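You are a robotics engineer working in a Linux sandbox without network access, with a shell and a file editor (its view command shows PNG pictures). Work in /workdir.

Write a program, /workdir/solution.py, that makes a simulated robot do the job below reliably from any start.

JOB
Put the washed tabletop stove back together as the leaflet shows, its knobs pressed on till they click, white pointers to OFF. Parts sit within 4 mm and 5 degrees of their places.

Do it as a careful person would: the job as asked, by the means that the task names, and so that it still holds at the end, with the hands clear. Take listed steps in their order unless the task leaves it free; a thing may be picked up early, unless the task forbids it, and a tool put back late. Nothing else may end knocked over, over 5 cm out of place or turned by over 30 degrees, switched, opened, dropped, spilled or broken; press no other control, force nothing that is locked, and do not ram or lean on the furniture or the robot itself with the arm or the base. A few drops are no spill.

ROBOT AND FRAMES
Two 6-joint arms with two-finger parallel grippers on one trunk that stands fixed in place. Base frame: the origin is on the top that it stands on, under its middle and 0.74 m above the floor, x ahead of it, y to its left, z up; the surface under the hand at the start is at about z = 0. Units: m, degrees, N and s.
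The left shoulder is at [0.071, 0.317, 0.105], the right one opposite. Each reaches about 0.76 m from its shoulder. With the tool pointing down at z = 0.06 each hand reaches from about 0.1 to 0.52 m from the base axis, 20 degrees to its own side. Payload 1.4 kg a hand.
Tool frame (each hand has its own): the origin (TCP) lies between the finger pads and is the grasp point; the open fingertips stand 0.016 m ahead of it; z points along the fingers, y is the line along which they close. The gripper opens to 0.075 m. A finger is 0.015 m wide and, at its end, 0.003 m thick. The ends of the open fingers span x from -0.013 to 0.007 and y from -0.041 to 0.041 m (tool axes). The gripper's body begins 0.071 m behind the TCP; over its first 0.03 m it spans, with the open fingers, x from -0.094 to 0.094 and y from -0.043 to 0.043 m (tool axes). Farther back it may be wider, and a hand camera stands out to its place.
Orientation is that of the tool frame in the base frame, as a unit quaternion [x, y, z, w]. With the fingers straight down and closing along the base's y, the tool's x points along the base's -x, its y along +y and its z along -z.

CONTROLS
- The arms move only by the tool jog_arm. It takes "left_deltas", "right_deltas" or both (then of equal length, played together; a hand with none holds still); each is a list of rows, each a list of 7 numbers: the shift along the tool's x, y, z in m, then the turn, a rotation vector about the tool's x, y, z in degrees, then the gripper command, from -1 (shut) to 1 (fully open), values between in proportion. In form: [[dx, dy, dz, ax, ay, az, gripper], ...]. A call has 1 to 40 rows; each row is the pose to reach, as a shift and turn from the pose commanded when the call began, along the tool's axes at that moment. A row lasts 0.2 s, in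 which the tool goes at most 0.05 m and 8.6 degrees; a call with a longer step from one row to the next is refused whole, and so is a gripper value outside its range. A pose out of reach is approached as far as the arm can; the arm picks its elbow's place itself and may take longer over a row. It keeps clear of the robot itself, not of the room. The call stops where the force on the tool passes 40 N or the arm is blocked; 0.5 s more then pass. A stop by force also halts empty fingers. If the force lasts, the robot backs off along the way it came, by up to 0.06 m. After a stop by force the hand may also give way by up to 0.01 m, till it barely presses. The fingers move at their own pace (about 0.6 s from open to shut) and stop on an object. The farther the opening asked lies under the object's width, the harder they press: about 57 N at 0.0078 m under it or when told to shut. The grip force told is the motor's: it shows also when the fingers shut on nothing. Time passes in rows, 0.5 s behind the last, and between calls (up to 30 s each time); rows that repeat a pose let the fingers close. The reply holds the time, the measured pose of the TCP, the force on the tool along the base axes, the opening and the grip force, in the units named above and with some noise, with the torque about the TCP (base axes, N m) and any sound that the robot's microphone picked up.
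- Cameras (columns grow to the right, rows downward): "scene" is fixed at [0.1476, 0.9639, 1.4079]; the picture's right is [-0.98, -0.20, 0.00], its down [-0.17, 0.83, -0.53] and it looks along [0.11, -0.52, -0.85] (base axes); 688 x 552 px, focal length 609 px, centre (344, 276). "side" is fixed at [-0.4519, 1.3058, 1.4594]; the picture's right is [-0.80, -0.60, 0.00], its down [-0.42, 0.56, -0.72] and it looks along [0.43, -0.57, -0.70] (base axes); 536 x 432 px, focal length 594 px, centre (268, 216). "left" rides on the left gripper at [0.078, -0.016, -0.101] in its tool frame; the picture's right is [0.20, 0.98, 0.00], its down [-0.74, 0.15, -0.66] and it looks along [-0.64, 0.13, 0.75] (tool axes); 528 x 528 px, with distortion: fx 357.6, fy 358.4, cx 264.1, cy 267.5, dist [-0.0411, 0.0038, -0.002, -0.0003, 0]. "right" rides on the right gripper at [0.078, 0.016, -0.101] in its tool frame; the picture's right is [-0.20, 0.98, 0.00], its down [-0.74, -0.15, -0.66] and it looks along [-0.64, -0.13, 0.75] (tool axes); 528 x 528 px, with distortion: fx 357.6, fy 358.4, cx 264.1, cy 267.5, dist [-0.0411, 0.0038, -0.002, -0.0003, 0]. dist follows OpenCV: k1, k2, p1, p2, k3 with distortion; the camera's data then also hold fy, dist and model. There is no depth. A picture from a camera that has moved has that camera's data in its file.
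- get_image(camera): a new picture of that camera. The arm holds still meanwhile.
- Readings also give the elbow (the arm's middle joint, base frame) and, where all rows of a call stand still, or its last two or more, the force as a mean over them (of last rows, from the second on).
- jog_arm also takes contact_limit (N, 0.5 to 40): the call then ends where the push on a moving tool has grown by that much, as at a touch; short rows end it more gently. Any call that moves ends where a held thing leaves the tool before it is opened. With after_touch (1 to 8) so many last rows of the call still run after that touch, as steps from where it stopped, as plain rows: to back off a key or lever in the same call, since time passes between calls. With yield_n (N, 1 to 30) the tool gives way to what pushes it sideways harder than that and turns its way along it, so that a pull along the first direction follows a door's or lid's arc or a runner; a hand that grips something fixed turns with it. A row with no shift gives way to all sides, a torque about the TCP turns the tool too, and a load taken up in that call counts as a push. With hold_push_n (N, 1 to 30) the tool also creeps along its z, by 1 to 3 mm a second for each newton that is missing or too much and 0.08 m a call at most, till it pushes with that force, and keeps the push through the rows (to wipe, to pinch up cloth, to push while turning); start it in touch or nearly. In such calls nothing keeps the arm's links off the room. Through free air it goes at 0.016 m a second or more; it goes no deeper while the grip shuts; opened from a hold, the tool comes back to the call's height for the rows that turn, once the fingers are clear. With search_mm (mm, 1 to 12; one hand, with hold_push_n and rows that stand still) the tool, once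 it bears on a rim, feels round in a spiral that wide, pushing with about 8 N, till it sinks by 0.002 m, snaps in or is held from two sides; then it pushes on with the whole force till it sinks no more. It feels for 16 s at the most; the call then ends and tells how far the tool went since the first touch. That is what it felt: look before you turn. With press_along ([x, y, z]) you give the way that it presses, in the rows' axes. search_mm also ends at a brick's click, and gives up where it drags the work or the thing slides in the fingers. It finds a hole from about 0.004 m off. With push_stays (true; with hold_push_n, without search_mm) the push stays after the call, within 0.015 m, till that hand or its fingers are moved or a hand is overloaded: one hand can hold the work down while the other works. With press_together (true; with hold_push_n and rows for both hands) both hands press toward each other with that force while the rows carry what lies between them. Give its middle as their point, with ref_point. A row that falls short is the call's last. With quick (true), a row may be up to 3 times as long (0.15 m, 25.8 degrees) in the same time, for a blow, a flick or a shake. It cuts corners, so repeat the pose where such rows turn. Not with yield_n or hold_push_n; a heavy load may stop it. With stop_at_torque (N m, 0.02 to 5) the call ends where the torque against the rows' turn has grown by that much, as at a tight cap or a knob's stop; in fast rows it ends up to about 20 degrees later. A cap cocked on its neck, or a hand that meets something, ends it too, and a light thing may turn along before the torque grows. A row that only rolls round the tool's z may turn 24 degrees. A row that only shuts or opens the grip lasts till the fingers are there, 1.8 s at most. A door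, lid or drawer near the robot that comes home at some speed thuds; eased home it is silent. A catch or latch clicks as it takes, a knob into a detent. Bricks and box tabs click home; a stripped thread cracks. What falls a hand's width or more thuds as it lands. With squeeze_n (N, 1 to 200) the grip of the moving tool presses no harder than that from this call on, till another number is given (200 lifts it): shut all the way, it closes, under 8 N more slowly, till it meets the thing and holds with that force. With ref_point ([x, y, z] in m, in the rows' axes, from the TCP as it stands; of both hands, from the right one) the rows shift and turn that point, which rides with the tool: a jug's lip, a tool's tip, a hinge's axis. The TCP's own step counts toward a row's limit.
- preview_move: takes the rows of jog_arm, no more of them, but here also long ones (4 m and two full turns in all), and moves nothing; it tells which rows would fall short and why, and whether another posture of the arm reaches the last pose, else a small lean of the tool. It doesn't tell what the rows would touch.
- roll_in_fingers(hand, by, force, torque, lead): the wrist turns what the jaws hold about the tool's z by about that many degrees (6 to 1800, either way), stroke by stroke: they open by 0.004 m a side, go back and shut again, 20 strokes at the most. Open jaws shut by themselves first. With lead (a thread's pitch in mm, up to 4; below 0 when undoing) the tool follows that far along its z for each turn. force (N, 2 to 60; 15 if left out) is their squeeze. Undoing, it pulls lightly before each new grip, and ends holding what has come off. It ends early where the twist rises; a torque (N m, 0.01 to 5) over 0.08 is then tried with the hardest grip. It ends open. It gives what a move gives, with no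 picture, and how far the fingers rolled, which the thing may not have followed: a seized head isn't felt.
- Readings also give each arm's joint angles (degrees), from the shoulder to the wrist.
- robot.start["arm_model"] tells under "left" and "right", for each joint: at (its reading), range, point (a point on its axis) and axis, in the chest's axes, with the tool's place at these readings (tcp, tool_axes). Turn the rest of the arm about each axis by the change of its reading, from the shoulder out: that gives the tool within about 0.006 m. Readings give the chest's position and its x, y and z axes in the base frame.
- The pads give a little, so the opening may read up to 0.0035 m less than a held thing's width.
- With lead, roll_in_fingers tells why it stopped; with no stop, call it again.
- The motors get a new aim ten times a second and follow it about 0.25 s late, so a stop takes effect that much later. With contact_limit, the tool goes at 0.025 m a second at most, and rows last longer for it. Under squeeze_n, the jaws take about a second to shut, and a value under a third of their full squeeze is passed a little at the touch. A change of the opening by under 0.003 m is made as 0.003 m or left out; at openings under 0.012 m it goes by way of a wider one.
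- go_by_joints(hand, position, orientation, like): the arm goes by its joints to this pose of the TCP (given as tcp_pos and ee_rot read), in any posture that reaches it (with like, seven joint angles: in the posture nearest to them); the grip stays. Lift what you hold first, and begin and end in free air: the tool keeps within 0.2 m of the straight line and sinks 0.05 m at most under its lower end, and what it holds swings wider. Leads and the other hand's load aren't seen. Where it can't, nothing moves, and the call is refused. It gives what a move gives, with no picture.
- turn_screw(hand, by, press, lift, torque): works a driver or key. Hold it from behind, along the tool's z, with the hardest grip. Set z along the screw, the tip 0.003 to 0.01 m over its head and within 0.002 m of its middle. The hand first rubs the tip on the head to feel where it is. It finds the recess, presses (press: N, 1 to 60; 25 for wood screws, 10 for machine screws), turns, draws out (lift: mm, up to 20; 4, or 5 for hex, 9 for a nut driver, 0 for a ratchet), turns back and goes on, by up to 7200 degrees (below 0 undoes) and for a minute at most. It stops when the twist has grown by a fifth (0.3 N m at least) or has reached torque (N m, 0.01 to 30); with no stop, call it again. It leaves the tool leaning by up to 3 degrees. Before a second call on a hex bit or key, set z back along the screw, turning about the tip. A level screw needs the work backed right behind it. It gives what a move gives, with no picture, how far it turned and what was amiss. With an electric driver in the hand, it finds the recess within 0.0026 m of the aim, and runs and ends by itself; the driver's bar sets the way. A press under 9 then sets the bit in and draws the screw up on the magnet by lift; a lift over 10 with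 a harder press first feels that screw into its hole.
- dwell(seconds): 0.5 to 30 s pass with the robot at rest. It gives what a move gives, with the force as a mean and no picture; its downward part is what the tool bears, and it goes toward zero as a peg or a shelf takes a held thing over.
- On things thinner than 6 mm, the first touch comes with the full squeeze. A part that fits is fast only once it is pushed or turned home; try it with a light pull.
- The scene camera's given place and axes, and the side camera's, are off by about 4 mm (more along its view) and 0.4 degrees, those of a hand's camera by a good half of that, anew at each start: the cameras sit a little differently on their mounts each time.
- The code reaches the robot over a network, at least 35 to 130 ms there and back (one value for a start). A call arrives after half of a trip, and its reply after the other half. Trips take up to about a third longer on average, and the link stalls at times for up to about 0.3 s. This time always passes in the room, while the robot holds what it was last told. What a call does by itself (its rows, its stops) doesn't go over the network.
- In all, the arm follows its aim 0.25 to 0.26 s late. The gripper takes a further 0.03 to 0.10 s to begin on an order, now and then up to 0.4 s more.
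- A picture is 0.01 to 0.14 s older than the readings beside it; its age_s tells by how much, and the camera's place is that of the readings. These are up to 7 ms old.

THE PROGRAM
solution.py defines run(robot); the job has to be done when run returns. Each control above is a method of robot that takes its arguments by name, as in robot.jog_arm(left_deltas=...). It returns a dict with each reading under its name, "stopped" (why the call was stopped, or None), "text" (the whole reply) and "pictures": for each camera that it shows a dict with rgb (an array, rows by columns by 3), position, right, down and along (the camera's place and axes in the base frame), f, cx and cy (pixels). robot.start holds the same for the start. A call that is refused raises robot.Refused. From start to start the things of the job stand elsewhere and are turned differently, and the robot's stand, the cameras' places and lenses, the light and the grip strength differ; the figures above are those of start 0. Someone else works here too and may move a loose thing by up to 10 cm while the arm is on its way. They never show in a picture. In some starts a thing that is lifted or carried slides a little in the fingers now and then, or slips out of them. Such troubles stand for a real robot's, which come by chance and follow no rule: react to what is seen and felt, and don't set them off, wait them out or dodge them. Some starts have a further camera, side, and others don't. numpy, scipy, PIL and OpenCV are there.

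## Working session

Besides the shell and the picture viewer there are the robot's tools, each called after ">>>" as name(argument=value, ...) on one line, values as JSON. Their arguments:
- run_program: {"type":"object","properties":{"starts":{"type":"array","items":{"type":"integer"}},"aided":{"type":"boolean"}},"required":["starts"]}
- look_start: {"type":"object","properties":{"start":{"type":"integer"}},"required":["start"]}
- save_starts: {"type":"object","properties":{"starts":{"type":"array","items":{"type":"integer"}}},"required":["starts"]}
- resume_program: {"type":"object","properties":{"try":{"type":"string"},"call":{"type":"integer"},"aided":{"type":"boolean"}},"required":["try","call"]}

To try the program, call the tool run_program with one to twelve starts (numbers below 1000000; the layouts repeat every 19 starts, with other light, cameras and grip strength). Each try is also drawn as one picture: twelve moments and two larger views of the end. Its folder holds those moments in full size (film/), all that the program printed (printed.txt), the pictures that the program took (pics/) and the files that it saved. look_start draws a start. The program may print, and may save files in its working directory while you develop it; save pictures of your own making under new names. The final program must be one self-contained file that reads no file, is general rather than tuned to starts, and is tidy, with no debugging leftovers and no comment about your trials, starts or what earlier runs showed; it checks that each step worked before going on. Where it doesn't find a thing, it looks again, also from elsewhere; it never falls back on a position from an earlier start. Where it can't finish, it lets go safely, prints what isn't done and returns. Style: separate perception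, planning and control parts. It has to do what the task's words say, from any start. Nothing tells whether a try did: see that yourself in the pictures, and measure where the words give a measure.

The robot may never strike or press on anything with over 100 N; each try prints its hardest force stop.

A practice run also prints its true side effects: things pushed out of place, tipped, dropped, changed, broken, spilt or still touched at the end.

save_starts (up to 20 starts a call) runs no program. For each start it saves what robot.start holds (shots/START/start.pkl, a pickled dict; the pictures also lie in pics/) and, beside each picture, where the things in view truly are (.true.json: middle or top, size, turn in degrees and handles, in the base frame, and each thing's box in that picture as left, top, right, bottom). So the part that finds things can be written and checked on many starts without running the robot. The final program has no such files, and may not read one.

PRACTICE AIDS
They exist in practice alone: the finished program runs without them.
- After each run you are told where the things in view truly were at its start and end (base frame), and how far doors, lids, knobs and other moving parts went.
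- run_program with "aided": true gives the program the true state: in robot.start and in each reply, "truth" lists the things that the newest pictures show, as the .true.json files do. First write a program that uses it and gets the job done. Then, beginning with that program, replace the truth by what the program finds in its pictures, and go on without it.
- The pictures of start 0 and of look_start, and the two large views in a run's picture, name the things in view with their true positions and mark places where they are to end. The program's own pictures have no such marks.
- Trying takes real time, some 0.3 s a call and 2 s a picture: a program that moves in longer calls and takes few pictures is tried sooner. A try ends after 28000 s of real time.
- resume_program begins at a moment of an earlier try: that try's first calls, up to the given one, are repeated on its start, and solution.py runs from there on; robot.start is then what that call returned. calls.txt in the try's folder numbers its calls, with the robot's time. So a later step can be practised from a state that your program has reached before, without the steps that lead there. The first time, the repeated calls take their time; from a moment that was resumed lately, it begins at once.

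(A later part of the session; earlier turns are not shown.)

```bash
cd /workdir; ls; ls src; wc src/*; cat build.sh final.sh; cat src/only_guard.py 2>/dev/null || cat only_guard.py
```

```text
__pycache__
build.sh
cal1.pkl
cal1.py
cal2.py
cal3.py
cal4.pkl
cal4.py
cal5.pkl
cal5.py
cal_004_start0.pkl
cal_004_start11.pkl
calls.py
det.py
det2.py
dev.py
dims.py
e1.py
ed.py
exp.py
extra_knobs.pkl
final.sh
g1.py
g10.py
g2.py
g3.py
g4.py
g5.pkl
g5.py
g6.pkl
g6.py
g7.py
g8.py
g9.py
gv.py
k14.pkl
k14.py
k14b.py
k14c.py
kin.py
leaflets.pkl
lf.py
lf2.py
lf3.py
lf4.py
lib.py
lint.py
m0.py
m1.py
m2.pkl
m2.py
m3.py
meas.py
mont.py
o.py
o1.txt
o2.pkl
o2.py
o2.txt
o3.py
o4.pkl
o4.py
o5.pkl
o5.py
o6.py
only_guard.py
only_pick.py
pics
plan.py
probe.py
runs
shots
solution.py
src
src_016
src_018
src_020
src_026
st1.py
start0
t.py
t2.py
tail1.py
tail2.py
tail3.py
tail4.py
tr.py
v
vis.py
a_base.py
b_models.py
c_vision.py
d_parts.py
e_motion.py
f_grasps.py
g_control.py
h_task.py
i_job.py
   182    927   7253 src/a_base.py
   263   1854  12947 src/b_models.py
   401   2587  20700 src/c_vision.py
   445   3105  22837 src/d_parts.py
   179   1192   9176 src/e_motion.py
   300   2246  15645 src/f_grasps.py
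   178    981   8465 src/g_control.py
   343   1922  17657 src/h_task.py
   474   2527  23088 src/i_job.py
  2765  17341 137768 total
#!/bin/bash
# build.sh [tail files]: solution.py from src, with optional dev tails
cd /workdir; cat src/[a-z]_*.py "$@" > solution.py; python3 -m py_compile solution.py && wc -l solution.py
#!/bin/bash
cd /workdir; cat src/[a-z]_*.py | grep -v '^ *print("   ' | grep -v '^ *print(" >"' > solution.py; python3 -m py_compile solution.py && wc -l solution.py && python3 lint.py
_STEPS=[[GUARD]]
```

```bash
cd /workdir; cat src/i_job.py
```

```text
@dataclasses.dataclass
class Load:
    """A part in a hand."""
    thing: Thing
    hold: np.ndarray        # its pose in the tool frame
    width: float
    origin: np.ndarray      # where it was taken from


class Handler:
    """Picks parts up and sets them down with one arm, checking each move by sight and feel."""

    def __init__(self, shop, arm):
        self.shop, self.arm = shop, arm

    def rise(self, kind):
        self.shop.lift(self.arm, hover_height(kind))

    def let_go(self, kind, width):
        self.arm.grip(open_for(width))
        self.rise(kind)

    def hover_over(self, thing, plan):
        """Go over a part and fit the planned grip to a picture from there; returns how far that moved it."""
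        shop, arm, kind = self.shop, self.arm, thing.kind
        hover = shop.postures(arm, shift(z=hover_height(kind, plan.snug)) @ plan.tool)
        if own_gap(arm.side, hover[None], FULL_OPENING) > 0.002:
            arm.open_wide()
        else:
            arm.grip(open_for(plan.width, plan.snug))
        shop.move(arm, hover)
        seen = self.see_under(shop.picture(arm), thing)
        print("   under", round(seen.score, 2), show(inv(thing.frame) @ seen.frame))
        if seen.score < 0.45:
            thing.doubtful = True
            raise Setback("the %s isn't under the hand" % kind.name)
        frame, moved = settled(seen, thing.frame), norm(seen.middle - thing.middle)
        plan.tool, thing.frame = frame @ inv(thing.frame) @ plan.tool, frame
        return moved

    def see_under(self, view, thing):
        seen = track(view, thing.kind, thing.frame, [0.005] * 3 + [0.04] * 3, self.shop.bodies(thing), 12)
        seen.score -= 0.15 * (not has_hue(view, thing.kind, seen.frame))
        return seen

    def pick(self, thing, plan):
        shop, arm, kind = self.shop, self.arm, thing.kind
        tip = apply(inv(thing.frame) @ plan.tool, finger_points(plan.width, 1))[:, 2].min()
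        heights, gate = descent(hover_height(kind, plan.snug), kind.height - tip + 0.005, 0)
        arm.grip(open_for(plan.width, plan.snug))
        rows = arm.rehearse(shop.line(arm, plan.tool, heights), gate, 0.0015)
        thing.doubtful = True
        trouble = arm.run(np.vstack([rows, rows[-1]]))
        short = (inv(plan.tool) @ shop.tool(arm))[:3, 3]
        print("   reach", short * 1e3)
        if trouble or norm(short) > 0.006:
            self.rise(kind)
            raise Setback("the fingers didn't get down to the %s" % kind.name)
        arm.shut(plan.width)
        print("   width", arm.width)
        if not arm.holds(plan.width):
            self.let_go(kind, plan.width)
            raise Setback("the fingers missed the %s" % kind.name)
        hold = centred(inv(shop.tool(arm)) @ thing.frame, plan.hold)
        return Load(thing, hold, plan.width, thing.frame)

    def nudge(self, thing, tool, way):
        """Push a part along the table with the shut fingers."""
        shop, arm, hover = self.shop, self.arm, hover_height(thing.kind)
        arm.grip(0)
        shop.tried.append(tool)
        shop.move(arm, shop.postures(arm, shift(z=hover) @ tool))
        heights, gate = descent(hover, thing.kind.height, 0)
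        rows = arm.rehearse(shop.line(arm, tool, heights), gate, 0.003)
        thing.frame, thing.doubtful = shift(*0.7 * way) @ thing.frame, True
        with going_on():
            arm.must(arm.run(rows))
            arm.creep(shop.postures(arm, pose(pos=np.outer(np.linspace(0, 1, 8), way)) @ tool), 3)
            print("   nudged", (shop.tool(arm) - shift(*way) @ tool)[:3, 3] * 1e3)
        self.rise(thing.kind)

    def feel_hold(self, load):
        if not self.arm.holds(load.width):
            raise Setback("the %s has slipped" % load.thing.kind.name)

    def see_hold(self, load):
        """Take a picture, and measure in it how the part lies in the fingers."""
        self.feel_hold(load)
        view, tool, thing = self.shop.picture(self.arm), self.shop.tool(self.arm), load.thing
        seen = track_held(view, thing.kind, tool, load.hold)
        print("   hold", round(seen.score, 2), show(inv(tool @ load.hold) @ seen.frame))
        if seen.score < 0.4:
            raise Setback("the %s can't be made out in the hand" % thing.kind.name)
        thing.frame, load.hold = seen.frame, inv(tool) @ seen.frame
        return view

    def carry(self, load, targets, costs=0.0):
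        """Take the load over that one of the targets which suits the hand best, and return it."""
        shop, arm, kind = self.shop, self.arm, load.thing.kind
        floor = apply(targets[0], outline(kind))[:, 2].min() - 0.003
        costs = costs + tool_costs(shop.space(arm, load.thing, alone=True), targets @ inv(load.hold),
                                   open_for(load.width), hover_height(kind), floor, caution=0)
        if not np.isfinite(costs.min()):
            raise Setback("the %s can't be set down as it is held" % kind.name)
        target = targets[costs.argmin()]
        hover = shop.postures(arm, shift(z=hover_height(kind)) @ target @ inv(load.hold))
        shop.move(arm, hover, apply(load.hold, outline(kind)), load.thing)
        return target

    def lower(self, load, target, lead):
        """Bring the load straight down until it rests."""
        heights, gate = descent(hover_height(load.thing.kind), lead + 0.005, -0.003)
        rows = self.arm.rehearse(self.shop.line(self.arm, target @ inv(load.hold), heights), gate, 0.0006)
        self.arm.must(self.arm.run(np.vstack([rows, rows[-1]])))

    def height_over(self, load, target):
        print("   down", show(inv(target) @ self.shop.tool(self.arm) @ load.hold))
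        return (self.shop.tool(self.arm) @ load.hold - target)[2, 3]

    def put(self, load, place, guided):
        """Bring the load to a seat, over what guides it there, or to a free place; returns its pose at rest."""
        return self.insert(load, place) if guided else self.set_down(load, place)

    def set_down(self, load, place, look=True):
        target = self.carry(load, *tipped(load.thing.kind, place, load.hold))
        if look:
            self.see_hold(load)
        self.lower(load, target, 0.002)
        self.let_go(load.thing.kind, load.width)
        return upright(target, place[2, 3])

    def insert(self, load, seat):
        """Bring the load home on a seat and let go; returns the seat as the hand's camera has it."""
        kind = load.thing.kind
        for attempt in range(4):
            target = self.carry(load, alike(kind, seat))
            target = self.sighted(self.see_hold(load), kind, target)
            if self.slip_on(load, target, attempt):
                self.let_go(kind, load.width)
                return target
            self.rise(kind)
        raise Setback("the %s doesn't go home" % kind.name)

    def sighted(self, view, kind, seat):
        """A seat's pose as a view has the stove, and what the part goes onto there."""
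        shop = self.shop
        drifted = sight_stove(view, shop.stove, shop.DRIFT, shop.covers())[0] @ inv(shop.stove) @ seat
        seen = sight_seat(view, kind, drifted, shop.bodies()) if kind.guide else None
        print("   seat", (drifted - seat)[:3, 3] * 1e3, None if seen is None else (seen - seat)[:3, 3] * 1e3)
        return drifted if seen is None else seen

    def slip_on(self, load, target, attempt):
        """Lower a round part over its guide, feeling for it if it catches; knobs are pressed till they click."""
        arm, kind = self.arm, load.thing.kind
        arm.clicked = False
        self.lower(load, target, kind.lead)
        down = -self.shop.tool(arm)[2, :3]
        if self.height_over(load, target) > kind.lead / 2:
            arm.feel_round(down, 0.003 + 0.001 * attempt)
        if self.height_over(load, target) > kind.lead / 2:
            return False
        for force in (22, 30) if kind is KNOB else ():
            if not arm.clicked:
                arm.press(down, force)
        return arm.clicked or kind is not KNOB

    def ways_out(self, load, stops):
        """How a load may be put down after a setback: at a stop, back where it was, or where it is."""
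        return ([functools.partial(self.put, load, *stop) for stop in stops[:1]]
                + [functools.partial(self.set_down, load, load.origin, look) for look in (True, False)]
                + [functools.partial(self.touch_down, load)])

    def unload(self, load, stops):
        """Get the hand empty after a setback."""
        arm, thing = self.arm, load.thing
        for way in self.ways_out(load, stops):
            if arm.holds(load.width, 0.02):
                with going_on():
                    self.rise(thing.kind)
                    thing.frame = way()
                    return
        thing.frame = self.shop.beneath(self.shop.tool(arm) @ load.hold)
        self.let_go(thing.kind, load.width)

    def touch_down(self, load):
        """Lower the load where it is until it meets something, and let go."""
        shop, arm = self.shop, self.arm
        frame = shop.tool(arm) @ load.hold
        drop = apply(frame, outline(load.thing.kind))[:, 2].min() - shop.beneath(frame)[2, 3]
        arm.run(shop.line(arm, shop.tool(arm), np.linspace(0, -drop, 12)), contact_limit=10)
        frame = shop.tool(arm) @ load.hold
        self.let_go(load.thing.kind, load.width)
        return frame


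class GuardHandler(Handler):
    """Handles the wind guard. It is too long for the holding hand's camera, so the other hand watches."""

    def see_under(self, view, thing):
        line = [swings(end, 0.012, 0) for end in (GUARD.radius, -GUARD.radius)]
        return sight_guard([view], TRIM, thing.frame, 2 * line, self.shop.bodies(thing))

    def pick(self, thing, plan):
        load = super().pick(thing, plan)
        self.arm.burden = apply(load.hold, UP * GUARD.height / 2)
        return load

    def let_go(self, kind, width):
        self.arm.burden = None
        super().let_go(kind, width)

    def see_hold(self, load):
        self.feel_hold(load)
        load.thing.frame = self.shop.tool(self.arm) @ load.hold

    def ways_out(self, load, stops):
        return [functools.partial(self.touch_down, load)]

    def insert(self, load, seat):
        for attempt in range(8):
            with going_on():
                load.hold = load.hold @ inv(self.carry(load, alike(GUARD, seat))) @ seat
                self.thread(load, seat, 0.21 + 0.03 * (attempt % 3))
                self.let_go(GUARD, load.width)
                return seat
            self.feel_hold(load)
            self.rise(GUARD)
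        raise Setback("the wind guard doesn't go home")

    def thread(self, load, seat, distance):
        """Work the guard into its clips, the end at the other hand first; that hand watches from a distance."""
        arm, marks = self.arm, self.watch(load, seat, distance)
        leads = np.array([arm.command - arm.q] * 2)
        arm.stroke(arm.q, self.postures(load, seat, [np.r_[marks[:3], 44, 46]])[0], leads[0])
        self.brush(load, seat, FIRST_END, leads)
        marks = self.watch(load, seat, distance)
        if abs(marks[0]) > 3.5 or marks[3] > 22:
            raise Setback("the guard's first end missed its clip")
        self.brush(load, seat, SECOND_END, leads)
        marks = self.watch(load, seat, distance)
        if abs(marks[:2]).max() > 5 or marks[3:].max() > 14:
            raise Setback("the guard's second end missed its clip")

    def brush(self, load, seat, plan, leads):
        """Zigzag one end down onto its clip, and brush to and fro with a light push until it drops into the slot.

        The leads, one for each side, are corrected by what each stroke misses.
        """
        arm, centre, k, before = self.arm, np.array(plan.start, float), 3 + plan.end, self.arm.q
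        for side in [0, 1] * 16:
            aim = centre + np.multiply(plan.swing, 1 - 2 * side)
            q = self.postures(load, seat, [aim])[0]
            arm.stroke(before, q, leads[side])
            before, marks = q, guard_marks(seat, -arm.side, self.shop.tool(arm) @ load.hold)
            print("   brush", aim, marks, arm.reply[arm.name + "_wrist_torque"])
            if marks[k] < 17:
                break
            reached = np.where(plan.free if marks[k] > 29 else [1, 1, 0, 0, 0], marks, aim)
            leads[side] += 0.6 * (q - self.postures(load, seat, [reached])[0])
            centre[k] = max(centre[k] - 1.5, marks[k] - 5)
        else:
            raise Setback("the guard doesn't drop into its clip")
        for q in self.postures(load, seat, plan.home):
            arm.stroke(before, q, leads.mean(0))

    def postures(self, load, seat, marks):
        """Postures that take the guard through marks; it leans a little if the arm can't reach the clips otherwise."""
        frames = guard_poses(seat, -self.arm.side, np.vstack([MARKS_SPAN, marks]))
        for lean in np.array([0, -1.5, -3, -4.5]) * DEG:
            path, room = self.shop.model(self.arm).joints(frames @ pose(rot_y(lean)) @ inv(load.hold))
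            if room[:2].min() > 0 and np.isfinite(path).all():
                return path[2:]
        raise Setback("the clips are out of the %s arm's reach" % self.arm.name)

    def watch(self, load, seat, distance):
        """Measure with both hands' cameras how the guard is held; returns its marks."""
        shop, arm, thing, first = self.shop, self.arm, load.thing, -self.arm.side
        self.see_hold(load)
        views = shop.look_twice(shop.other(arm), apply(shop.stove, CLIP_VIEW * [1, first, 1]), distance, alone=False)
        views.append(shop.picture(arm, shop.DRIFT))
        seen = guard_in_hand(views, thing.frame, inv(load.hold)[1, 3], first * GUARD.radius, shop.bodies(thing))
        print("   both", round(seen.score, 2), show(inv(thing.frame) @ seen.frame), guard_marks(seat, first, seen.frame))
        if seen.score < 0.42:
            raise Setback("the wind guard can't be made out in the hand")
        thing.frame, load.hold = seen.frame, inv(shop.tool(arm)) @ seen.frame
        return guard_marks(seat, first, seen.frame)


class Assembly:
    """Puts the parts on the stove, step by step as the leaflet shows."""
    ROUNDS = 5      # times that the work is taken up, with a look over the stove after each
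    PATIENCE = 5    # transfers that may be begun for one seat in a round
    AWKWARD = 14    # a part whose transfer costs more is first pushed to a better place

    def __init__(self, robot):
        self.shop = Workshop(robot)
        self.spots, self.holders = [], []

    def prepare(self):
        """Find the stove and calibrate the arms on it, then look for the leaflet and the parts."""
        shop = self.shop
        for camera in 2 * [name for name in shop.samples if name not in SIDE]:
            with going_on():
                shop.park_both()
                shop.leaflet = find_leaflet([view for arm in shop.arms.values() for view in shop.calibrate(arm)])
                print("   leaflet", show(shop.leaflet))
                break
            with going_on():
                shop.park_both()
            shop.calibration = shop.uncalibrated(shop.robot.get_image(camera=camera)["pictures"][camera])
        else:
            raise Setback("the stove wasn't found")
        with going_on():
            shop.survey(KINDS, 8)
        self.spots = board_spots(shop.things)
        self.holders = [dataclasses.replace(thing) for thing in self.loose(GUARD)]

    def build(self, steps=STEPS):
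        for _ in range(self.ROUNDS):
            with going_on():
                for kinds in steps:
                    for kind, seat in self.far_to_near(kinds):
                        self.fill(kind, seat)
            with going_on():
                self.inspect()
            if not self.open_seats(sum(steps, [])):
                return

    def inspect(self):
        """Look over the parts that aren't hidden; one that isn't on its seat counts as loose again."""
        print("   inspect")
        seated, views = [thing for thing in self.shop.things if thing.seat is not None], []
        for thing in sorted(seated, key=lambda thing: thing.middle[1]):
            hidden = thing.kind in [BOWL] + RINGS and any(
                0.004 < (other.frame - thing.frame)[2, 3] and norm(other.middle - thing.middle) < 0.04 for other in seated)
            if not hidden and not self.shop.rests(thing, views):
                thing.seat, thing.doubtful = None, True

    def finish(self):
        """Take the hands clear, and tell what is left undone."""
        for _ in range(2):
            with going_on():
                self.shop.park_both()
        missing = [kind.name for kind, _ in self.open_seats(KINDS)]
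        print("Not put on: %s." % ", ".join(missing) if missing else "The stove is back together.")

    def open_seats(self, kinds):
        taken = [(thing.kind, thing.seat) for thing in self.shop.things]
        return [(kind, k) for kind in kinds for k in range(len(kind.seats)) if (kind, k) not in taken]

    def loose(self, kind):
        return [thing for thing in self.shop.things if thing.kind is kind and thing.seat is None]

    def far_to_near(self, kinds):
        """The open seats, farthest from where the parts lie first, so that the nearer ones can serve as stops."""
        supply = np.mean([thing.middle for kind in kinds for thing in self.loose(kind)] or [np.zeros(3)], 0)
        return sorted(self.open_seats(kinds), key=lambda seat: -norm(
            (self.shop.stove @ seat[0].seats[seat[1]])[:3, 3] - supply))

    def stops(self, thing, seat):
        """Where a part may be set down on its way, and whether it goes over a guide there."""
        shop, kind = self.shop, thing.kind
        if kind is GUARD:
            return []
        if kind.is_wide:
            places = [shop.stove @ kind.seats[k] for _, k in self.open_seats([kind]) if k != seat]
        else:
            places = [shop.stove @ pose(rot_z(yaw * DEG), (-0.066, y * BURNER_PITCH, 0))
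                      for y in (-0.5, 0.5) for yaw in range(0, 360, 45 if kind is KNOB else 360)]
        others = [other for other in shop.things if other.seat is None and other is not thing]
        stops = [(place, kind.is_wide) for place in places
                 if not any(overlap(other, Thing(kind, place)) for other in others)]
        spots = free_spots(self.spots, kind, others + self.holders + [thing])
        return stops + [(place, False) for place in spots]

    def plan(self, thing, seat, arms=tuple(SIDE)):
        spaces = {name: self.shop.space(arm, thing, alone=True) for name, arm in self.shop.arms.items()}
        return plan_transfer(spaces, thing, self.shop.stove @ thing.kind.seats[seat], self.stops(thing, seat), arms)

    def fill(self, kind, seat):
        """Get a part onto a seat, looking again and starting over after each setback."""
        for _ in range(self.PATIENCE):
            things = self.candidates(kind)
            with going_on():
                self.transfer(*self.choose(things, seat), seat)
            if (kind, seat) not in self.open_seats([kind]):
                return
        raise Setback("no %s could be put on" % kind.name)

    def candidates(self, kind):
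        """The parts of a kind that may be moved next, looked for if need be; what lies on the stove goes first."""
        shop = self.shop
        for thing in self.loose(kind):
            if thing.doubtful and thing in shop.things:
                with going_on():
                    shop.locate(thing, shop.nearest_arm(thing.middle))
        if shop.lacking([kind]):
            with going_on():
                shop.search(kind)
        if not self.loose(kind):
            raise Setback("no %s can be found" % kind.name)
        return [thing for thing in self.loose(kind) if shop.on_stove(thing.middle)] or self.loose(kind)

    def choose(self, things, seat):
        """The part that is easiest to move, and the hand for it; what lies on other parts goes first."""
        shop = self.shop
        options = [(plan.cost - 200 * thing.middle[2], shop.arms[plan.arm], thing) if plan
                   else (np.inf, shop.nearest_arm(thing.middle), thing)
                   for thing in things for plan in [self.plan(thing, seat)]]
        _, arm, thing = min(options, key=lambda option: option[0])
        return thing, (GuardHandler if thing.kind is GUARD else Handler)(shop, arm)

    def line_up(self, hand, thing, seat):
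        """Hover over a part until a picture from there confirms the grip that is planned.

        A part that lies awkwardly is pushed to a better place instead; then there is no plan yet.
        """
        shop = self.shop
        for _ in range(4):
            plan = self.plan(thing, seat, [hand.arm.name])
            cost = plan.cost if plan else np.inf
            may_topple = thing.kind is GUARD or (thing.kind is KNOB and tilt_of(thing.frame) > 10 * DEG)
            if cost > self.AWKWARD and not may_topple and not shop.on_stove(thing.middle):
                push = plan_nudge(shop.space(hand.arm, thing, alone=True), thing, cost + 3)
                print("   nudge", cost, push and push[1] * 1e3)
                if push:
                    hand.nudge(thing, *push)
                    return None
            if plan is None:
                thing.doubtful = True
                raise Setback("the %s can't be gripped" % thing.kind.name)
            shop.tried.append(plan.tool)
            if hand.hover_over(thing, plan) < 0.008:
                return plan
        raise Setback("the %s doesn't hold still in the pictures" % thing.kind.name)

    def transfer(self, thing, hand, seat):
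        """Move a part one leg of its way to a seat."""
        shop, kind = self.shop, thing.kind
        if not shop.on_stove(thing.middle):
            thing = shop.locate(thing, hand.arm)
        if thing is None:
            raise Setback("the %s isn't where it was" % kind.name)
        plan = self.line_up(hand, thing, seat)
        if plan is None:
            return
        print(" >", kind.name, seat, plan.arm, "final" if plan.final else "stop", "cost %.1f" % plan.cost, "lean %.0f" % (np.arccos(min(1, -plan.tool[2, 2])) / DEG), "snug" * plan.snug)
        load = hand.pick(thing, plan)
        shop.tried.pop()
        try:
            hand.rise(kind)
            hand.see_hold(load)
            thing.frame = hand.put(load, plan.target, plan.guided)
        except Setback as setback:
            print("Setback:", setback)
            shop.tried.append(shop.tool(hand.arm))
            hand.unload(load, self.stops(thing, seat))
            return
        hand.arm.open_wide()
        if not shop.rests(thing, [] if kind is GUARD else [shop.picture(hand.arm)]):
            raise Setback("the %s doesn't rest as it should" % kind.name)
        thing.doubtful = False
        if plan.final:
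            thing.frame, thing.seat = shop.stove @ kind.seats[seat], seat


def run(robot):
    job = Assembly(robot)
    with going_on():
        job.prepare()
        job.build()
    job.finish()
```

>>> run_program(starts=[317,314,304,319,312,315,307,309], aided=true)

```text
start 317: the program ran to its end; ended at 347 s after 166 calls; force stops 0; side effects: none; picture: runs/027_start317/film.png
truly, at the start (base frame, m): green tabletop stove middle [0.336, 0.139, 0.04], turned -91.0 degrees; drip bowl middle [0.499, -0.23, 0.017], turned -164.0 degrees; large flame ring middle [0.467, 0.536, 0.019], turned -91.0 degrees; large flame cover middle [0.338, -0.224, 0.017], turned -91.0 degrees; pot support middle [0.346, 0.694, 0.033], turned -97.0 degrees; drip bowl middle [0.523, -0.43, 0.017], turned -80.0 degrees; small flame ring middle [0.581, 0.563, 0.016], turned -115.0 degrees; small flame cover middle [0.194, -0.369, 0.017], turned -86.0 degrees; pot support middle [0.358, 0.516, 0.033], turned 98.0 degrees; drip bowl middle [0.311, -0.428, 0.017], turned -131.0 degrees; medium flame ring middle [0.523, 0.411, 0.016], turned 73.0 degrees; medium flame cover middle [0.317, -0.302, 0.017], turned -147.0 degrees; pot support middle [0.493, 0.661, 0.033], turned -91.0 degrees; wind guard middle [0.384, -0.14, 0.048], turned -1.0 degrees; red stove knob middle [0.144, 0.474, 0.013], turned -110.0 degrees; red stove knob middle [0.16, 0.583, 0.013], turned 89.0 degrees
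truly, at the end (base frame, m): green tabletop stove middle [0.336, 0.139, 0.04], turned -91.0 degrees; drip bowl middle [0.499, -0.23, 0.017], turned -164.0 degrees; large flame ring middle [0.467, 0.536, 0.019], turned -91.0 degrees; large flame cover middle [0.338, -0.224, 0.017], turned -91.0 degrees; pot support middle [0.346, 0.694, 0.033], turned -97.0 degrees; drip bowl middle [0.523, -0.43, 0.017], turned -80.0 degrees; small flame ring middle [0.581, 0.563, 0.016], turned -115.0 degrees; small flame cover middle [0.194, -0.369, 0.017], turned -86.0 degrees; pot support middle [0.358, 0.516, 0.033], turned 98.0 degrees; drip bowl middle [0.311, -0.429, 0.017], turned -131.0 degrees; medium flame ring middle [0.523, 0.411, 0.016], turned 73.0 degrees; medium flame cover middle [0.317, -0.302, 0.017], turned -147.0 degrees; pot support middle [0.493, 0.661, 0.033], turned -91.0 degrees; wind guard middle [0.423, 0.139, 0.093], turned 89.0 degrees; red stove knob middle [0.144, 0.474, 0.013], turned -110.0 degrees; red stove knob middle [0.16, 0.583, 0.013], turned 89.0 degrees
166 Not put on: drip bowl, drip bowl, drip bowl, large flame ring, small flame ring, medium flame ring, large flame cover, small flame cover, medium flame cover, pot support, pot support, pot support, knob, knob, knob.
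166 cpu 49 clock 347.4

start 314: the program ran to its end; ended at 357 s after 167 calls; force stops 0; side effects: none; picture: runs/027_start314/film.png
truly, at the start (base frame, m): green tabletop stove middle [0.313, 0.097, 0.04], turned -89.0 degrees; drip bowl middle [0.523, -0.266, 0.017], turned -1.0 degrees; large flame ring middle [0.499, 0.516, 0.019], turned 17.0 degrees; large flame cover middle [0.352, -0.278, 0.017], turned -90.0 degrees; pot support middle [0.34, 0.6, 0.033], turned -90.0 degrees; drip bowl middle [0.533, -0.445, 0.017], turned 58.0 degrees; small flame ring middle [0.58, 0.499, 0.015], turned -130.0 degrees; small flame cover middle [0.292, -0.328, 0.017], turned -90.0 degrees; pot support middle [0.34, 0.44, 0.033], turned -90.0 degrees; drip bowl middle [0.351, -0.473, 0.017], turned -139.0 degrees; medium flame ring middle [0.464, 0.389, 0.019], turned -116.0 degrees; pot support middle [0.512, 0.664, 0.033], turned 177.0 degrees; wind guard middle [0.396, -0.194, 0.048], turned 0.0 degrees; red stove knob middle [0.167, 0.51, 0.013], turned 64.0 degrees; red stove knob middle [0.136, 0.454, 0.013], turned -68.0 degrees; red stove knob middle [0.239, 0.6, 0.023], turned -85.0 degrees
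truly, at the end (base frame, m): green tabletop stove middle [0.313, 0.097, 0.04], turned -89.0 degrees; drip bowl middle [0.523, -0.266, 0.017], turned -1.0 degrees; large flame ring middle [0.499, 0.516, 0.019], turned 17.0 degrees; large flame cover middle [0.352, -0.278, 0.017], turned -90.0 degrees; pot support middle [0.34, 0.6, 0.033], turned -90.0 degrees; drip bowl middle [0.533, -0.445, 0.017], turned 58.0 degrees; small flame ring middle [0.58, 0.499, 0.015], turned -130.0 degrees; small flame cover middle [0.292, -0.328, 0.017], turned -90.0 degrees; pot support middle [0.34, 0.44, 0.033], turned -90.0 degrees; drip bowl middle [0.351, -0.473, 0.017], turned -139.0 degrees; medium flame ring middle [0.464, 0.389, 0.019], turned -116.0 degrees; medium flame cover middle [0.262, -0.258, 0.017], turned -90.0 degrees; pot support middle [0.512, 0.664, 0.033], turned 177.0 degrees; wind guard middle [0.401, 0.1, 0.093], turned 91.0 degrees; red stove knob middle [0.167, 0.51, 0.013], turned 64.0 degrees; red stove knob middle [0.136, 0.454, 0.013], turned -68.0 degrees
167 Not put on: drip bowl, drip bowl, drip bowl, large flame ring, small flame ring, medium flame ring, large flame cover, small flame cover, medium flame cover, pot support, pot support, pot support, knob, knob, knob.
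167 cpu 48 clock 357.1

start 304: the program ran to its end; ended at 329 s after 156 calls; force stops 0; side effects: none; picture: runs/027_start304/film.png
truly, at the start (base frame, m): green tabletop stove middle [0.32, 0.1, 0.04], turned -90.0 degrees; drip bowl middle [0.554, -0.3, 0.017], turned -91.0 degrees; large flame ring middle [0.47, 0.488, 0.019], turned -89.0 degrees; large flame cover middle [0.341, -0.281, 0.017], turned -92.0 degrees; pot support middle [0.342, 0.61, 0.033], turned -89.0 degrees; drip bowl middle [0.439, -0.482, 0.017], turned 80.0 degrees; small flame ring middle [0.559, 0.394, 0.019], turned 81.0 degrees; small flame cover middle [0.316, -0.391, 0.017], turned 162.0 degrees; pot support middle [0.346, 0.45, 0.033], turned -89.0 degrees; drip bowl middle [0.203, -0.478, 0.017], turned 87.0 degrees; medium flame ring middle [0.488, 0.378, 0.019], turned 156.0 degrees; medium flame cover middle [0.257, -0.288, 0.017], turned 9.0 degrees; pot support middle [0.536, 0.667, 0.031], turned -87.0 degrees; wind guard middle [0.388, -0.198, 0.048], turned -2.0 degrees; red stove knob middle [0.22, 0.461, 0.023], turned 124.0 degrees; red stove knob middle [0.147, 0.467, 0.013], turned -36.0 degrees
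truly, at the end (base frame, m): green tabletop stove middle [0.32, 0.1, 0.04], turned -90.0 degrees; drip bowl middle [0.554, -0.3, 0.017], turned -91.0 degrees; large flame ring middle [0.47, 0.488, 0.019], turned -89.0 degrees; large flame cover middle [0.341, -0.281, 0.017], turned -92.0 degrees; pot support middle [0.342, 0.61, 0.033], turned -89.0 degrees; drip bowl middle [0.439, -0.482, 0.017], turned 80.0 degrees; small flame ring middle [0.559, 0.394, 0.019], turned 81.0 degrees; small flame cover middle [0.316, -0.391, 0.017], turned 162.0 degrees; pot support middle [0.346, 0.45, 0.033], turned -89.0 degrees; drip bowl middle [0.203, -0.478, 0.017], turned 87.0 degrees; medium flame ring middle [0.488, 0.378, 0.019], turned 156.0 degrees; medium flame cover middle [0.257, -0.288, 0.017], turned 9.0 degrees; pot support middle [0.536, 0.667, 0.031], turned -87.0 degrees; wind guard middle [0.406, 0.101, 0.093], turned 90.0 degrees; red stove knob middle [0.22, 0.461, 0.023], turned 124.0 degrees; red stove knob middle [0.147, 0.467, 0.013], turned -36.0 degrees
156 Not put on: drip bowl, drip bowl, drip bowl, large flame ring, small flame ring, medium flame ring, large flame cover, small flame cover, medium flame cover, pot support, pot support, pot support, knob, knob, knob.
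156 cpu 42 clock 329.3

start 319: the program ran to its end; ended at 439 s after 208 calls; force stops 0; side effects: none; picture: runs/027_start319/film.png
truly, at the start (base frame, m): green tabletop stove middle [0.313, 0.063, 0.04], turned -91.0 degrees; drip bowl middle [0.513, -0.355, 0.017], turned 72.0 degrees; large flame ring middle [0.565, 0.317, 0.016], turned -177.0 degrees; large flame cover middle [0.4, -0.352, 0.017], turned 93.0 degrees; pot support middle [0.34, 0.55, 0.033], turned -90.0 degrees; drip bowl middle [0.503, -0.571, 0.016], turned 72.0 degrees; small flame ring middle [0.535, 0.39, 0.019], turned -90.0 degrees; small flame cover middle [0.292, -0.424, 0.017], turned 60.0 degrees; pot support middle [0.34, 0.39, 0.033], turned -90.0 degrees; drip bowl middle [0.33, -0.55, 0.017], turned -123.0 degrees; medium flame ring middle [0.461, 0.395, 0.019], turned 72.0 degrees; medium flame cover middle [0.262, -0.304, 0.017], turned -92.0 degrees; pot support middle [0.534, 0.61, 0.031], turned -68.0 degrees; wind guard middle [0.399, -0.244, 0.048], turned -2.0 degrees; red stove knob middle [0.154, 0.473, 0.013], turned 58.0 degrees; red stove knob middle [0.231, 0.605, 0.023], turned 173.0 degrees
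truly, at the end (base frame, m): green tabletop stove middle [0.313, 0.063, 0.04], turned -91.0 degrees; drip bowl middle [0.513, -0.355, 0.017], turned 72.0 degrees; large flame ring middle [0.565, 0.317, 0.016], turned -177.0 degrees; large flame cover middle [0.4, -0.352, 0.017], turned 93.0 degrees; pot support middle [0.34, 0.55, 0.033], turned -90.0 degrees; drip bowl middle [0.503, -0.571, 0.016], turned 72.0 degrees; small flame ring middle [0.535, 0.39, 0.019], turned -90.0 degrees; small flame cover middle [0.292, -0.424, 0.017], turned 60.0 degrees; pot support middle [0.34, 0.39, 0.033], turned -90.0 degrees; drip bowl middle [0.33, -0.55, 0.017], turned -123.0 degrees; medium flame ring middle [0.461, 0.395, 0.019], turned 72.0 degrees; medium flame cover middle [0.262, -0.304, 0.017], turned -92.0 degrees; pot support middle [0.534, 0.61, 0.031], turned -68.0 degrees; wind guard middle [0.401, 0.063, 0.093], turned 89.0 degrees; red stove knob middle [0.154, 0.473, 0.013], turned 58.0 degrees; red stove knob middle [0.231, 0.605, 0.023], turned 173.0 degrees
135 Setback: the guard's second end missed its clip
208 Not put on: drip bowl, drip bowl, drip bowl, large flame ring, small flame ring, medium flame ring, large flame cover, small flame cover, medium flame cover, pot support, pot support, pot support, knob, knob, knob.
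208 cpu 51 clock 438.6

start 312: the program ran to its end; ended at 1490 s after 842 calls; force stops 0; side effects: none; picture: runs/027_start312/film.png
truly, at the start (base frame, m): green tabletop stove middle [0.316, 0.103, 0.04], turned -88.0 degrees; drip bowl middle [0.465, -0.37, 0.017], turned -90.0 degrees; large flame ring middle [0.465, 0.475, 0.019], turned -90.0 degrees; large flame cover middle [0.354, -0.255, 0.017], turned 9.0 degrees; pot support middle [0.333, 0.67, 0.033], turned 91.0 degrees; drip bowl middle [0.496, -0.518, 0.017], turned -174.0 degrees; small flame ring middle [0.554, 0.366, 0.019], turned -6.0 degrees; small flame cover middle [0.265, -0.333, 0.017], turned -135.0 degrees; pot support middle [0.34, 0.44, 0.033], turned -90.0 degrees; drip bowl middle [0.222, -0.459, 0.017], turned 20.0 degrees; medium flame ring middle [0.575, 0.475, 0.017], turned -110.0 degrees; medium flame cover middle [0.259, -0.264, 0.017], turned -89.0 degrees; pot support middle [0.54, 0.644, 0.032], turned -60.0 degrees; wind guard middle [0.393, -0.199, 0.048], turned 1.0 degrees; red stove knob middle [0.181, 0.578, 0.019], turned -36.0 degrees; red stove knob middle [0.137, 0.515, 0.013], turned -124.0 degrees
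truly, at the end (base frame, m): green tabletop stove middle [0.316, 0.103, 0.04], turned -88.0 degrees; drip bowl middle [0.465, -0.37, 0.017], turned -90.0 degrees; large flame ring middle [0.465, 0.475, 0.019], turned -90.0 degrees; large flame cover middle [0.354, -0.255, 0.017], turned 9.0 degrees; pot support middle [0.333, 0.67, 0.033], turned 91.0 degrees; drip bowl middle [0.496, -0.518, 0.017], turned -174.0 degrees; small flame ring middle [0.554, 0.366, 0.019], turned -6.0 degrees; small flame cover middle [0.265, -0.333, 0.017], turned -135.0 degrees; pot support middle [0.34, 0.44, 0.033], turned -90.0 degrees; drip bowl middle [0.222, -0.459, 0.017], turned 20.0 degrees; medium flame ring middle [0.575, 0.475, 0.017], turned -110.0 degrees; medium flame cover middle [0.259, -0.264, 0.017], turned -89.0 degrees; pot support middle [0.54, 0.644, 0.032], turned -60.0 degrees; wind guard middle [0.487, -0.055, 0.019], turned 97.0 degrees; red stove knob middle [0.181, 0.578, 0.019], turned -36.0 degrees; red stove knob middle [0.137, 0.515, 0.013], turned -124.0 degrees
 the commanded pose is now the measured one
818 REFUSED go_by_joints it found no way there; nothing moved
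819 Setback: the right arm was held up: stopped in row 6 (right hand): the arm was blocked (forearm on something outside); the commanded pose is now the measured one
819 REFUSED go_by_joints it found no way there; nothing moved
820 Setback: the right arm was held up: stopped in row 6 (right hand): the arm was blocked (forearm on something outside); the commanded pose is now the measured one
820 REFUSED go_by_joints it found no way there; nothing moved
821 Setback: the right arm was held up: stopped in row 6 (right hand): the arm was blocked (forearm on something outside); the commanded pose is now the measured one
821 REFUSED go_by_joints it found no way there; nothing moved
822 Setback: the right arm was held up: stopped in row 6 (right hand): the arm was blocked (forearm on something outside); the commanded pose is now the measured one
822 Setback: no wind guard could be put on
822 REFUSED go_by_joints it found no way there; nothing moved
823 Setback: the right arm was held up: stopped in row 6 (right hand): the arm was blocked (forearm on something outside); the commanded pose is now the measured one
823 REFUSED go_by_joints it found no way there; nothing moved
824 Setback: the right arm was held up: stopped in row 6 (right hand): the arm was blocked (forearm on something outside); the commanded pose is now the measured one
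824 REFUSED go_by_joints it found no way there; nothing moved
825 Setback: the right arm was held up: stopped in row 6 (right hand): the arm was blocked (forearm on something outside); the commanded pose is now the measured one
825 REFUSED go_by_joints it found no way there; nothing moved
826 Setback: the right arm was held up: stopped in row 6 (right hand): the arm was blocked (forearm on something outside); the commanded pose is now the measured one
826 REFUSED go_by_joints it found no way there; nothing moved
827 Setback: the right arm was held up: stopped in row 6 (right hand): the arm was blocked (forearm on something outside); the commanded pose is now the measured one
827 Setback: no wind guard could be put on
827 REFUSED go_by_joints it found no way there; nothing moved
828 Not put on: drip bowl, drip bowl, drip bowl, large flame ring, small flame ring, medium flame ring, large flame cover, small flame cover, medium flame cover, pot support, pot support, pot support, wind guard, knob, knob, knob.
828 cpu 143 clock 1489.6

start 315: the program ran to its end; ended at 350 s after 161 calls; force stops 0; side effects: none; picture: runs/027_start315/film.png
truly, at the start (base frame, m): green tabletop stove middle [0.323, 0.098, 0.04], turned -88.0 degrees; drip bowl middle [0.551, -0.293, 0.017], turned 137.0 degrees; large flame ring middle [0.465, 0.475, 0.019], turned -90.0 degrees; large flame cover middle [0.382, -0.296, 0.017], turned -86.0 degrees; pot support middle [0.34, 0.6, 0.033], turned -90.0 degrees; drip bowl middle [0.523, -0.484, 0.017], turned -114.0 degrees; small flame ring middle [0.553, 0.419, 0.019], turned -87.0 degrees; small flame cover middle [0.358, -0.381, 0.017], turned -2.0 degrees; pot support middle [0.34, 0.44, 0.033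], turned -90.0 degrees; drip bowl middle [0.292, -0.506, 0.016], turned -106.0 degrees; medium flame ring middle [0.465, 0.398, 0.019], turned -90.0 degrees; medium flame cover middle [0.257, -0.33, 0.017], turned 72.0 degrees; pot support middle [0.49, 0.6, 0.033], turned -90.0 degrees; wind guard middle [0.38, -0.179, 0.048], turned 2.0 degrees; red stove knob middle [0.208, 0.632, 0.023], turned -35.0 degrees; red stove knob middle [0.204, 0.512, 0.023], turned 58.0 degrees
truly, at the end (base frame, m): green tabletop stove middle [0.323, 0.098, 0.04], turned -88.0 degrees; drip bowl middle [0.551, -0.293, 0.017], turned 137.0 degrees; large flame ring middle [0.465, 0.475, 0.019], turned -90.0 degrees; large flame cover middle [0.382, -0.297, 0.017], turned -86.0 degrees; pot support middle [0.34, 0.6, 0.033], turned -90.0 degrees; drip bowl middle [0.523, -0.484, 0.017], turned -114.0 degrees; small flame ring middle [0.553, 0.419, 0.019], turned -87.0 degrees; small flame cover middle [0.358, -0.381, 0.017], turned -2.0 degrees; pot support middle [0.34, 0.44, 0.033], turned -90.0 degrees; drip bowl middle [0.292, -0.506, 0.016], turned -106.0 degrees; medium flame ring middle [0.465, 0.398, 0.019], turned -90.0 degrees; medium flame cover middle [0.257, -0.33, 0.017], turned 72.0 degrees; pot support middle [0.49, 0.6, 0.033], turned -90.0 degrees; wind guard middle [0.409, 0.102, 0.093], turned 92.0 degrees; red stove knob middle [0.208, 0.632, 0.023], turned -35.0 degrees; red stove knob middle [0.204, 0.512, 0.023], turned 58.0 degrees
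161 Not put on: drip bowl, drip bowl, drip bowl, large flame ring, small flame ring, medium flame ring, large flame cover, small flame cover, medium flame cover, pot support, pot support, pot support, knob, knob, knob.
161 cpu 44 clock 350.1

start 307: the program ran to its end; ended at 848 s after 380 calls; force stops 0; side effects: none; picture: runs/027_start307/film.png
truly, at the start (base frame, m): green tabletop stove middle [0.33, -0.195, 0.04], turned -86.0 degrees; drip bowl middle [0.569, -0.682, 0.017], turned 169.0 degrees; large flame ring middle [0.558, 0.059, 0.016], turned 12.0 degrees; large flame cover middle [0.358, -0.773, 0.017], turned 152.0 degrees; pot support middle [0.369, 0.323, 0.033], turned -178.0 degrees; drip bowl middle [0.481, -0.815, 0.015], turned -169.0 degrees; small flame ring middle [0.45, 0.157, 0.019], turned -179.0 degrees; small flame cover middle [0.362, -0.651, 0.017], turned -83.0 degrees; pot support middle [0.34, 0.14, 0.033], turned -90.0 degrees; drip bowl middle [0.214, -0.763, 0.017], turned -64.0 degrees; medium flame ring middle [0.465, 0.098, 0.019], turned -90.0 degrees; medium flame cover middle [0.256, -0.545, 0.017], turned -91.0 degrees; pot support middle [0.515, 0.279, 0.033], turned 86.0 degrees; wind guard middle [0.393, -0.484, 0.048], turned -1.0 degrees; red stove knob middle [0.221, 0.25, 0.023], turned -19.0 degrees; red stove knob middle [0.142, 0.166, 0.013], turned -14.0 degrees
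truly, at the end (base frame, m): green tabletop stove middle [0.33, -0.195, 0.04], turned -86.0 degrees; drip bowl middle [0.569, -0.682, 0.017], turned 169.0 degrees; large flame ring middle [0.558, 0.059, 0.016], turned 12.0 degrees; large flame cover middle [0.358, -0.773, 0.017], turned 152.0 degrees; pot support middle [0.369, 0.323, 0.033], turned -178.0 degrees; drip bowl middle [0.481, -0.815, 0.015], turned -169.0 degrees; small flame ring middle [0.45, 0.157, 0.019], turned -179.0 degrees; small flame cover middle [0.362, -0.651, 0.017], turned -83.0 degrees; pot support middle [0.34, 0.14, 0.033], turned -90.0 degrees; drip bowl middle [0.214, -0.763, 0.017], turned -64.0 degrees; medium flame ring middle [0.465, 0.098, 0.019], turned -90.0 degrees; medium flame cover middle [0.256, -0.545, 0.017], turned -91.0 degrees; pot support middle [0.515, 0.279, 0.033], turned 86.0 degrees; wind guard middle [0.416, -0.189, 0.093], turned 94.0 degrees; red stove knob middle [0.221, 0.25, 0.023], turned -19.0 degrees; red stove knob middle [0.142, 0.166, 0.013], turned -14.0 degrees
163 Setback: the wind guard doesn't rest as it should
172 Setback: the wind guard can't be gripped
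181 Setback: the wind guard can't be gripped
190 Setback: the wind guard can't be gripped
199 Setback: the wind guard can't be gripped
199 Setback: no wind guard could be put on
208 Setback: the wind guard can't be gripped
217 Setback: the wind guard can't be gripped
226 Setback: the wind guard can't be gripped
235 Setback: the wind guard can't be gripped
244 Setback: the wind guard can't be gripped
244 Setback: no wind guard could be put on
253 Setback: the wind guard can't be gripped
262 Setback: the wind guard can't be gripped
271 Setback: the wind guard can't be gripped
280 Setback: the wind guard can't be gripped
289 Setback: the wind guard can't be gripped
289 Setback: no wind guard could be put on
298 Setback: the wind guard can't be gripped
307 Setback: the wind guard can't be gripped
316 Setback: the wind guard can't be gripped
325 Setback: the wind guard can't be gripped
334 Setback: the wind guard can't be gripped
334 Setback: no wind guard could be put on
343 Setback: the wind guard can't be gripped
352 Setback: the wind guard can't be gripped
361 Setback: the wind guard can't be gripped
370 Setback: the wind guard can't be gripped
379 Setback: the wind guard can't be gripped
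379 Setback: no wind guard could be put on
380 Not put on: drip bowl, drip bowl, drip bowl, large flame ring, small flame ring, medium flame ring, large flame cover, small flame cover, medium flame cover, pot support, pot support, pot support, wind guard, knob, knob, knob.
380 cpu 162 clock 847.6

start 309: the program ran to its end; ended at 337 s after 154 calls; force stops 0; side effects: none; picture: runs/027_start309/film.png
truly, at the start (base frame, m): green tabletop stove middle [0.329, -0.1, 0.04], turned -86.0 degrees; drip bowl middle [0.537, -0.537, 0.017], turned 9.0 degrees; large flame ring middle [0.544, 0.266, 0.019], turned 109.0 degrees; large flame cover middle [0.387, -0.501, 0.017], turned -129.0 degrees; pot support middle [0.338, 0.456, 0.033], turned 95.0 degrees; drip bowl middle [0.49, -0.685, 0.017], turned 48.0 degrees; small flame ring middle [0.547, 0.148, 0.015], turned -137.0 degrees; small flame cover middle [0.357, -0.694, 0.017], turned 94.0 degrees; pot support middle [0.321, 0.242, 0.033], turned 175.0 degrees; drip bowl middle [0.224, -0.709, 0.017], turned -139.0 degrees; medium flame ring middle [0.465, 0.198, 0.019], turned -90.0 degrees; medium flame cover middle [0.26, -0.478, 0.017], turned -93.0 degrees; pot support middle [0.519, 0.468, 0.032], turned 172.0 degrees; wind guard middle [0.398, -0.42, 0.048], turned -3.0 degrees; red stove knob middle [0.26, 0.354, 0.023], turned 43.0 degrees; red stove knob middle [0.165, 0.229, 0.013], turned -89.0 degrees
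truly, at the end (base frame, m): green tabletop stove middle [0.329, -0.1, 0.04], turned -86.0 degrees; drip bowl middle [0.537, -0.537, 0.017], turned 9.0 degrees; large flame ring middle [0.544, 0.266, 0.019], turned 109.0 degrees; large flame cover middle [0.387, -0.501, 0.017], turned -129.0 degrees; pot support middle [0.338, 0.456, 0.033], turned 95.0 degrees; drip bowl middle [0.49, -0.685, 0.017], turned 48.0 degrees; small flame ring middle [0.547, 0.148, 0.015], turned -137.0 degrees; small flame cover middle [0.357, -0.694, 0.017], turned 94.0 degrees; pot support middle [0.321, 0.242, 0.033], turned 175.0 degrees; drip bowl middle [0.224, -0.709, 0.017], turned -139.0 degrees; medium flame ring middle [0.465, 0.198, 0.019], turned -90.0 degrees; medium flame cover middle [0.26, -0.478, 0.017], turned -93.0 degrees; pot support middle [0.519, 0.468, 0.032], turned 172.0 degrees; wind guard middle [0.416, -0.094, 0.093], turned 94.0 degrees; red stove knob middle [0.26, 0.354, 0.023], turned 43.0 degrees; red stove knob middle [0.165, 0.229, 0.013], turned -89.0 degrees
154 Not put on: drip bowl, drip bowl, drip bowl, large flame ring, small flame ring, medium flame ring, large flame cover, small flame cover, medium flame cover, pot support, pot support, pot support, knob, knob, knob.
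154 cpu 39 clock 336.7
```

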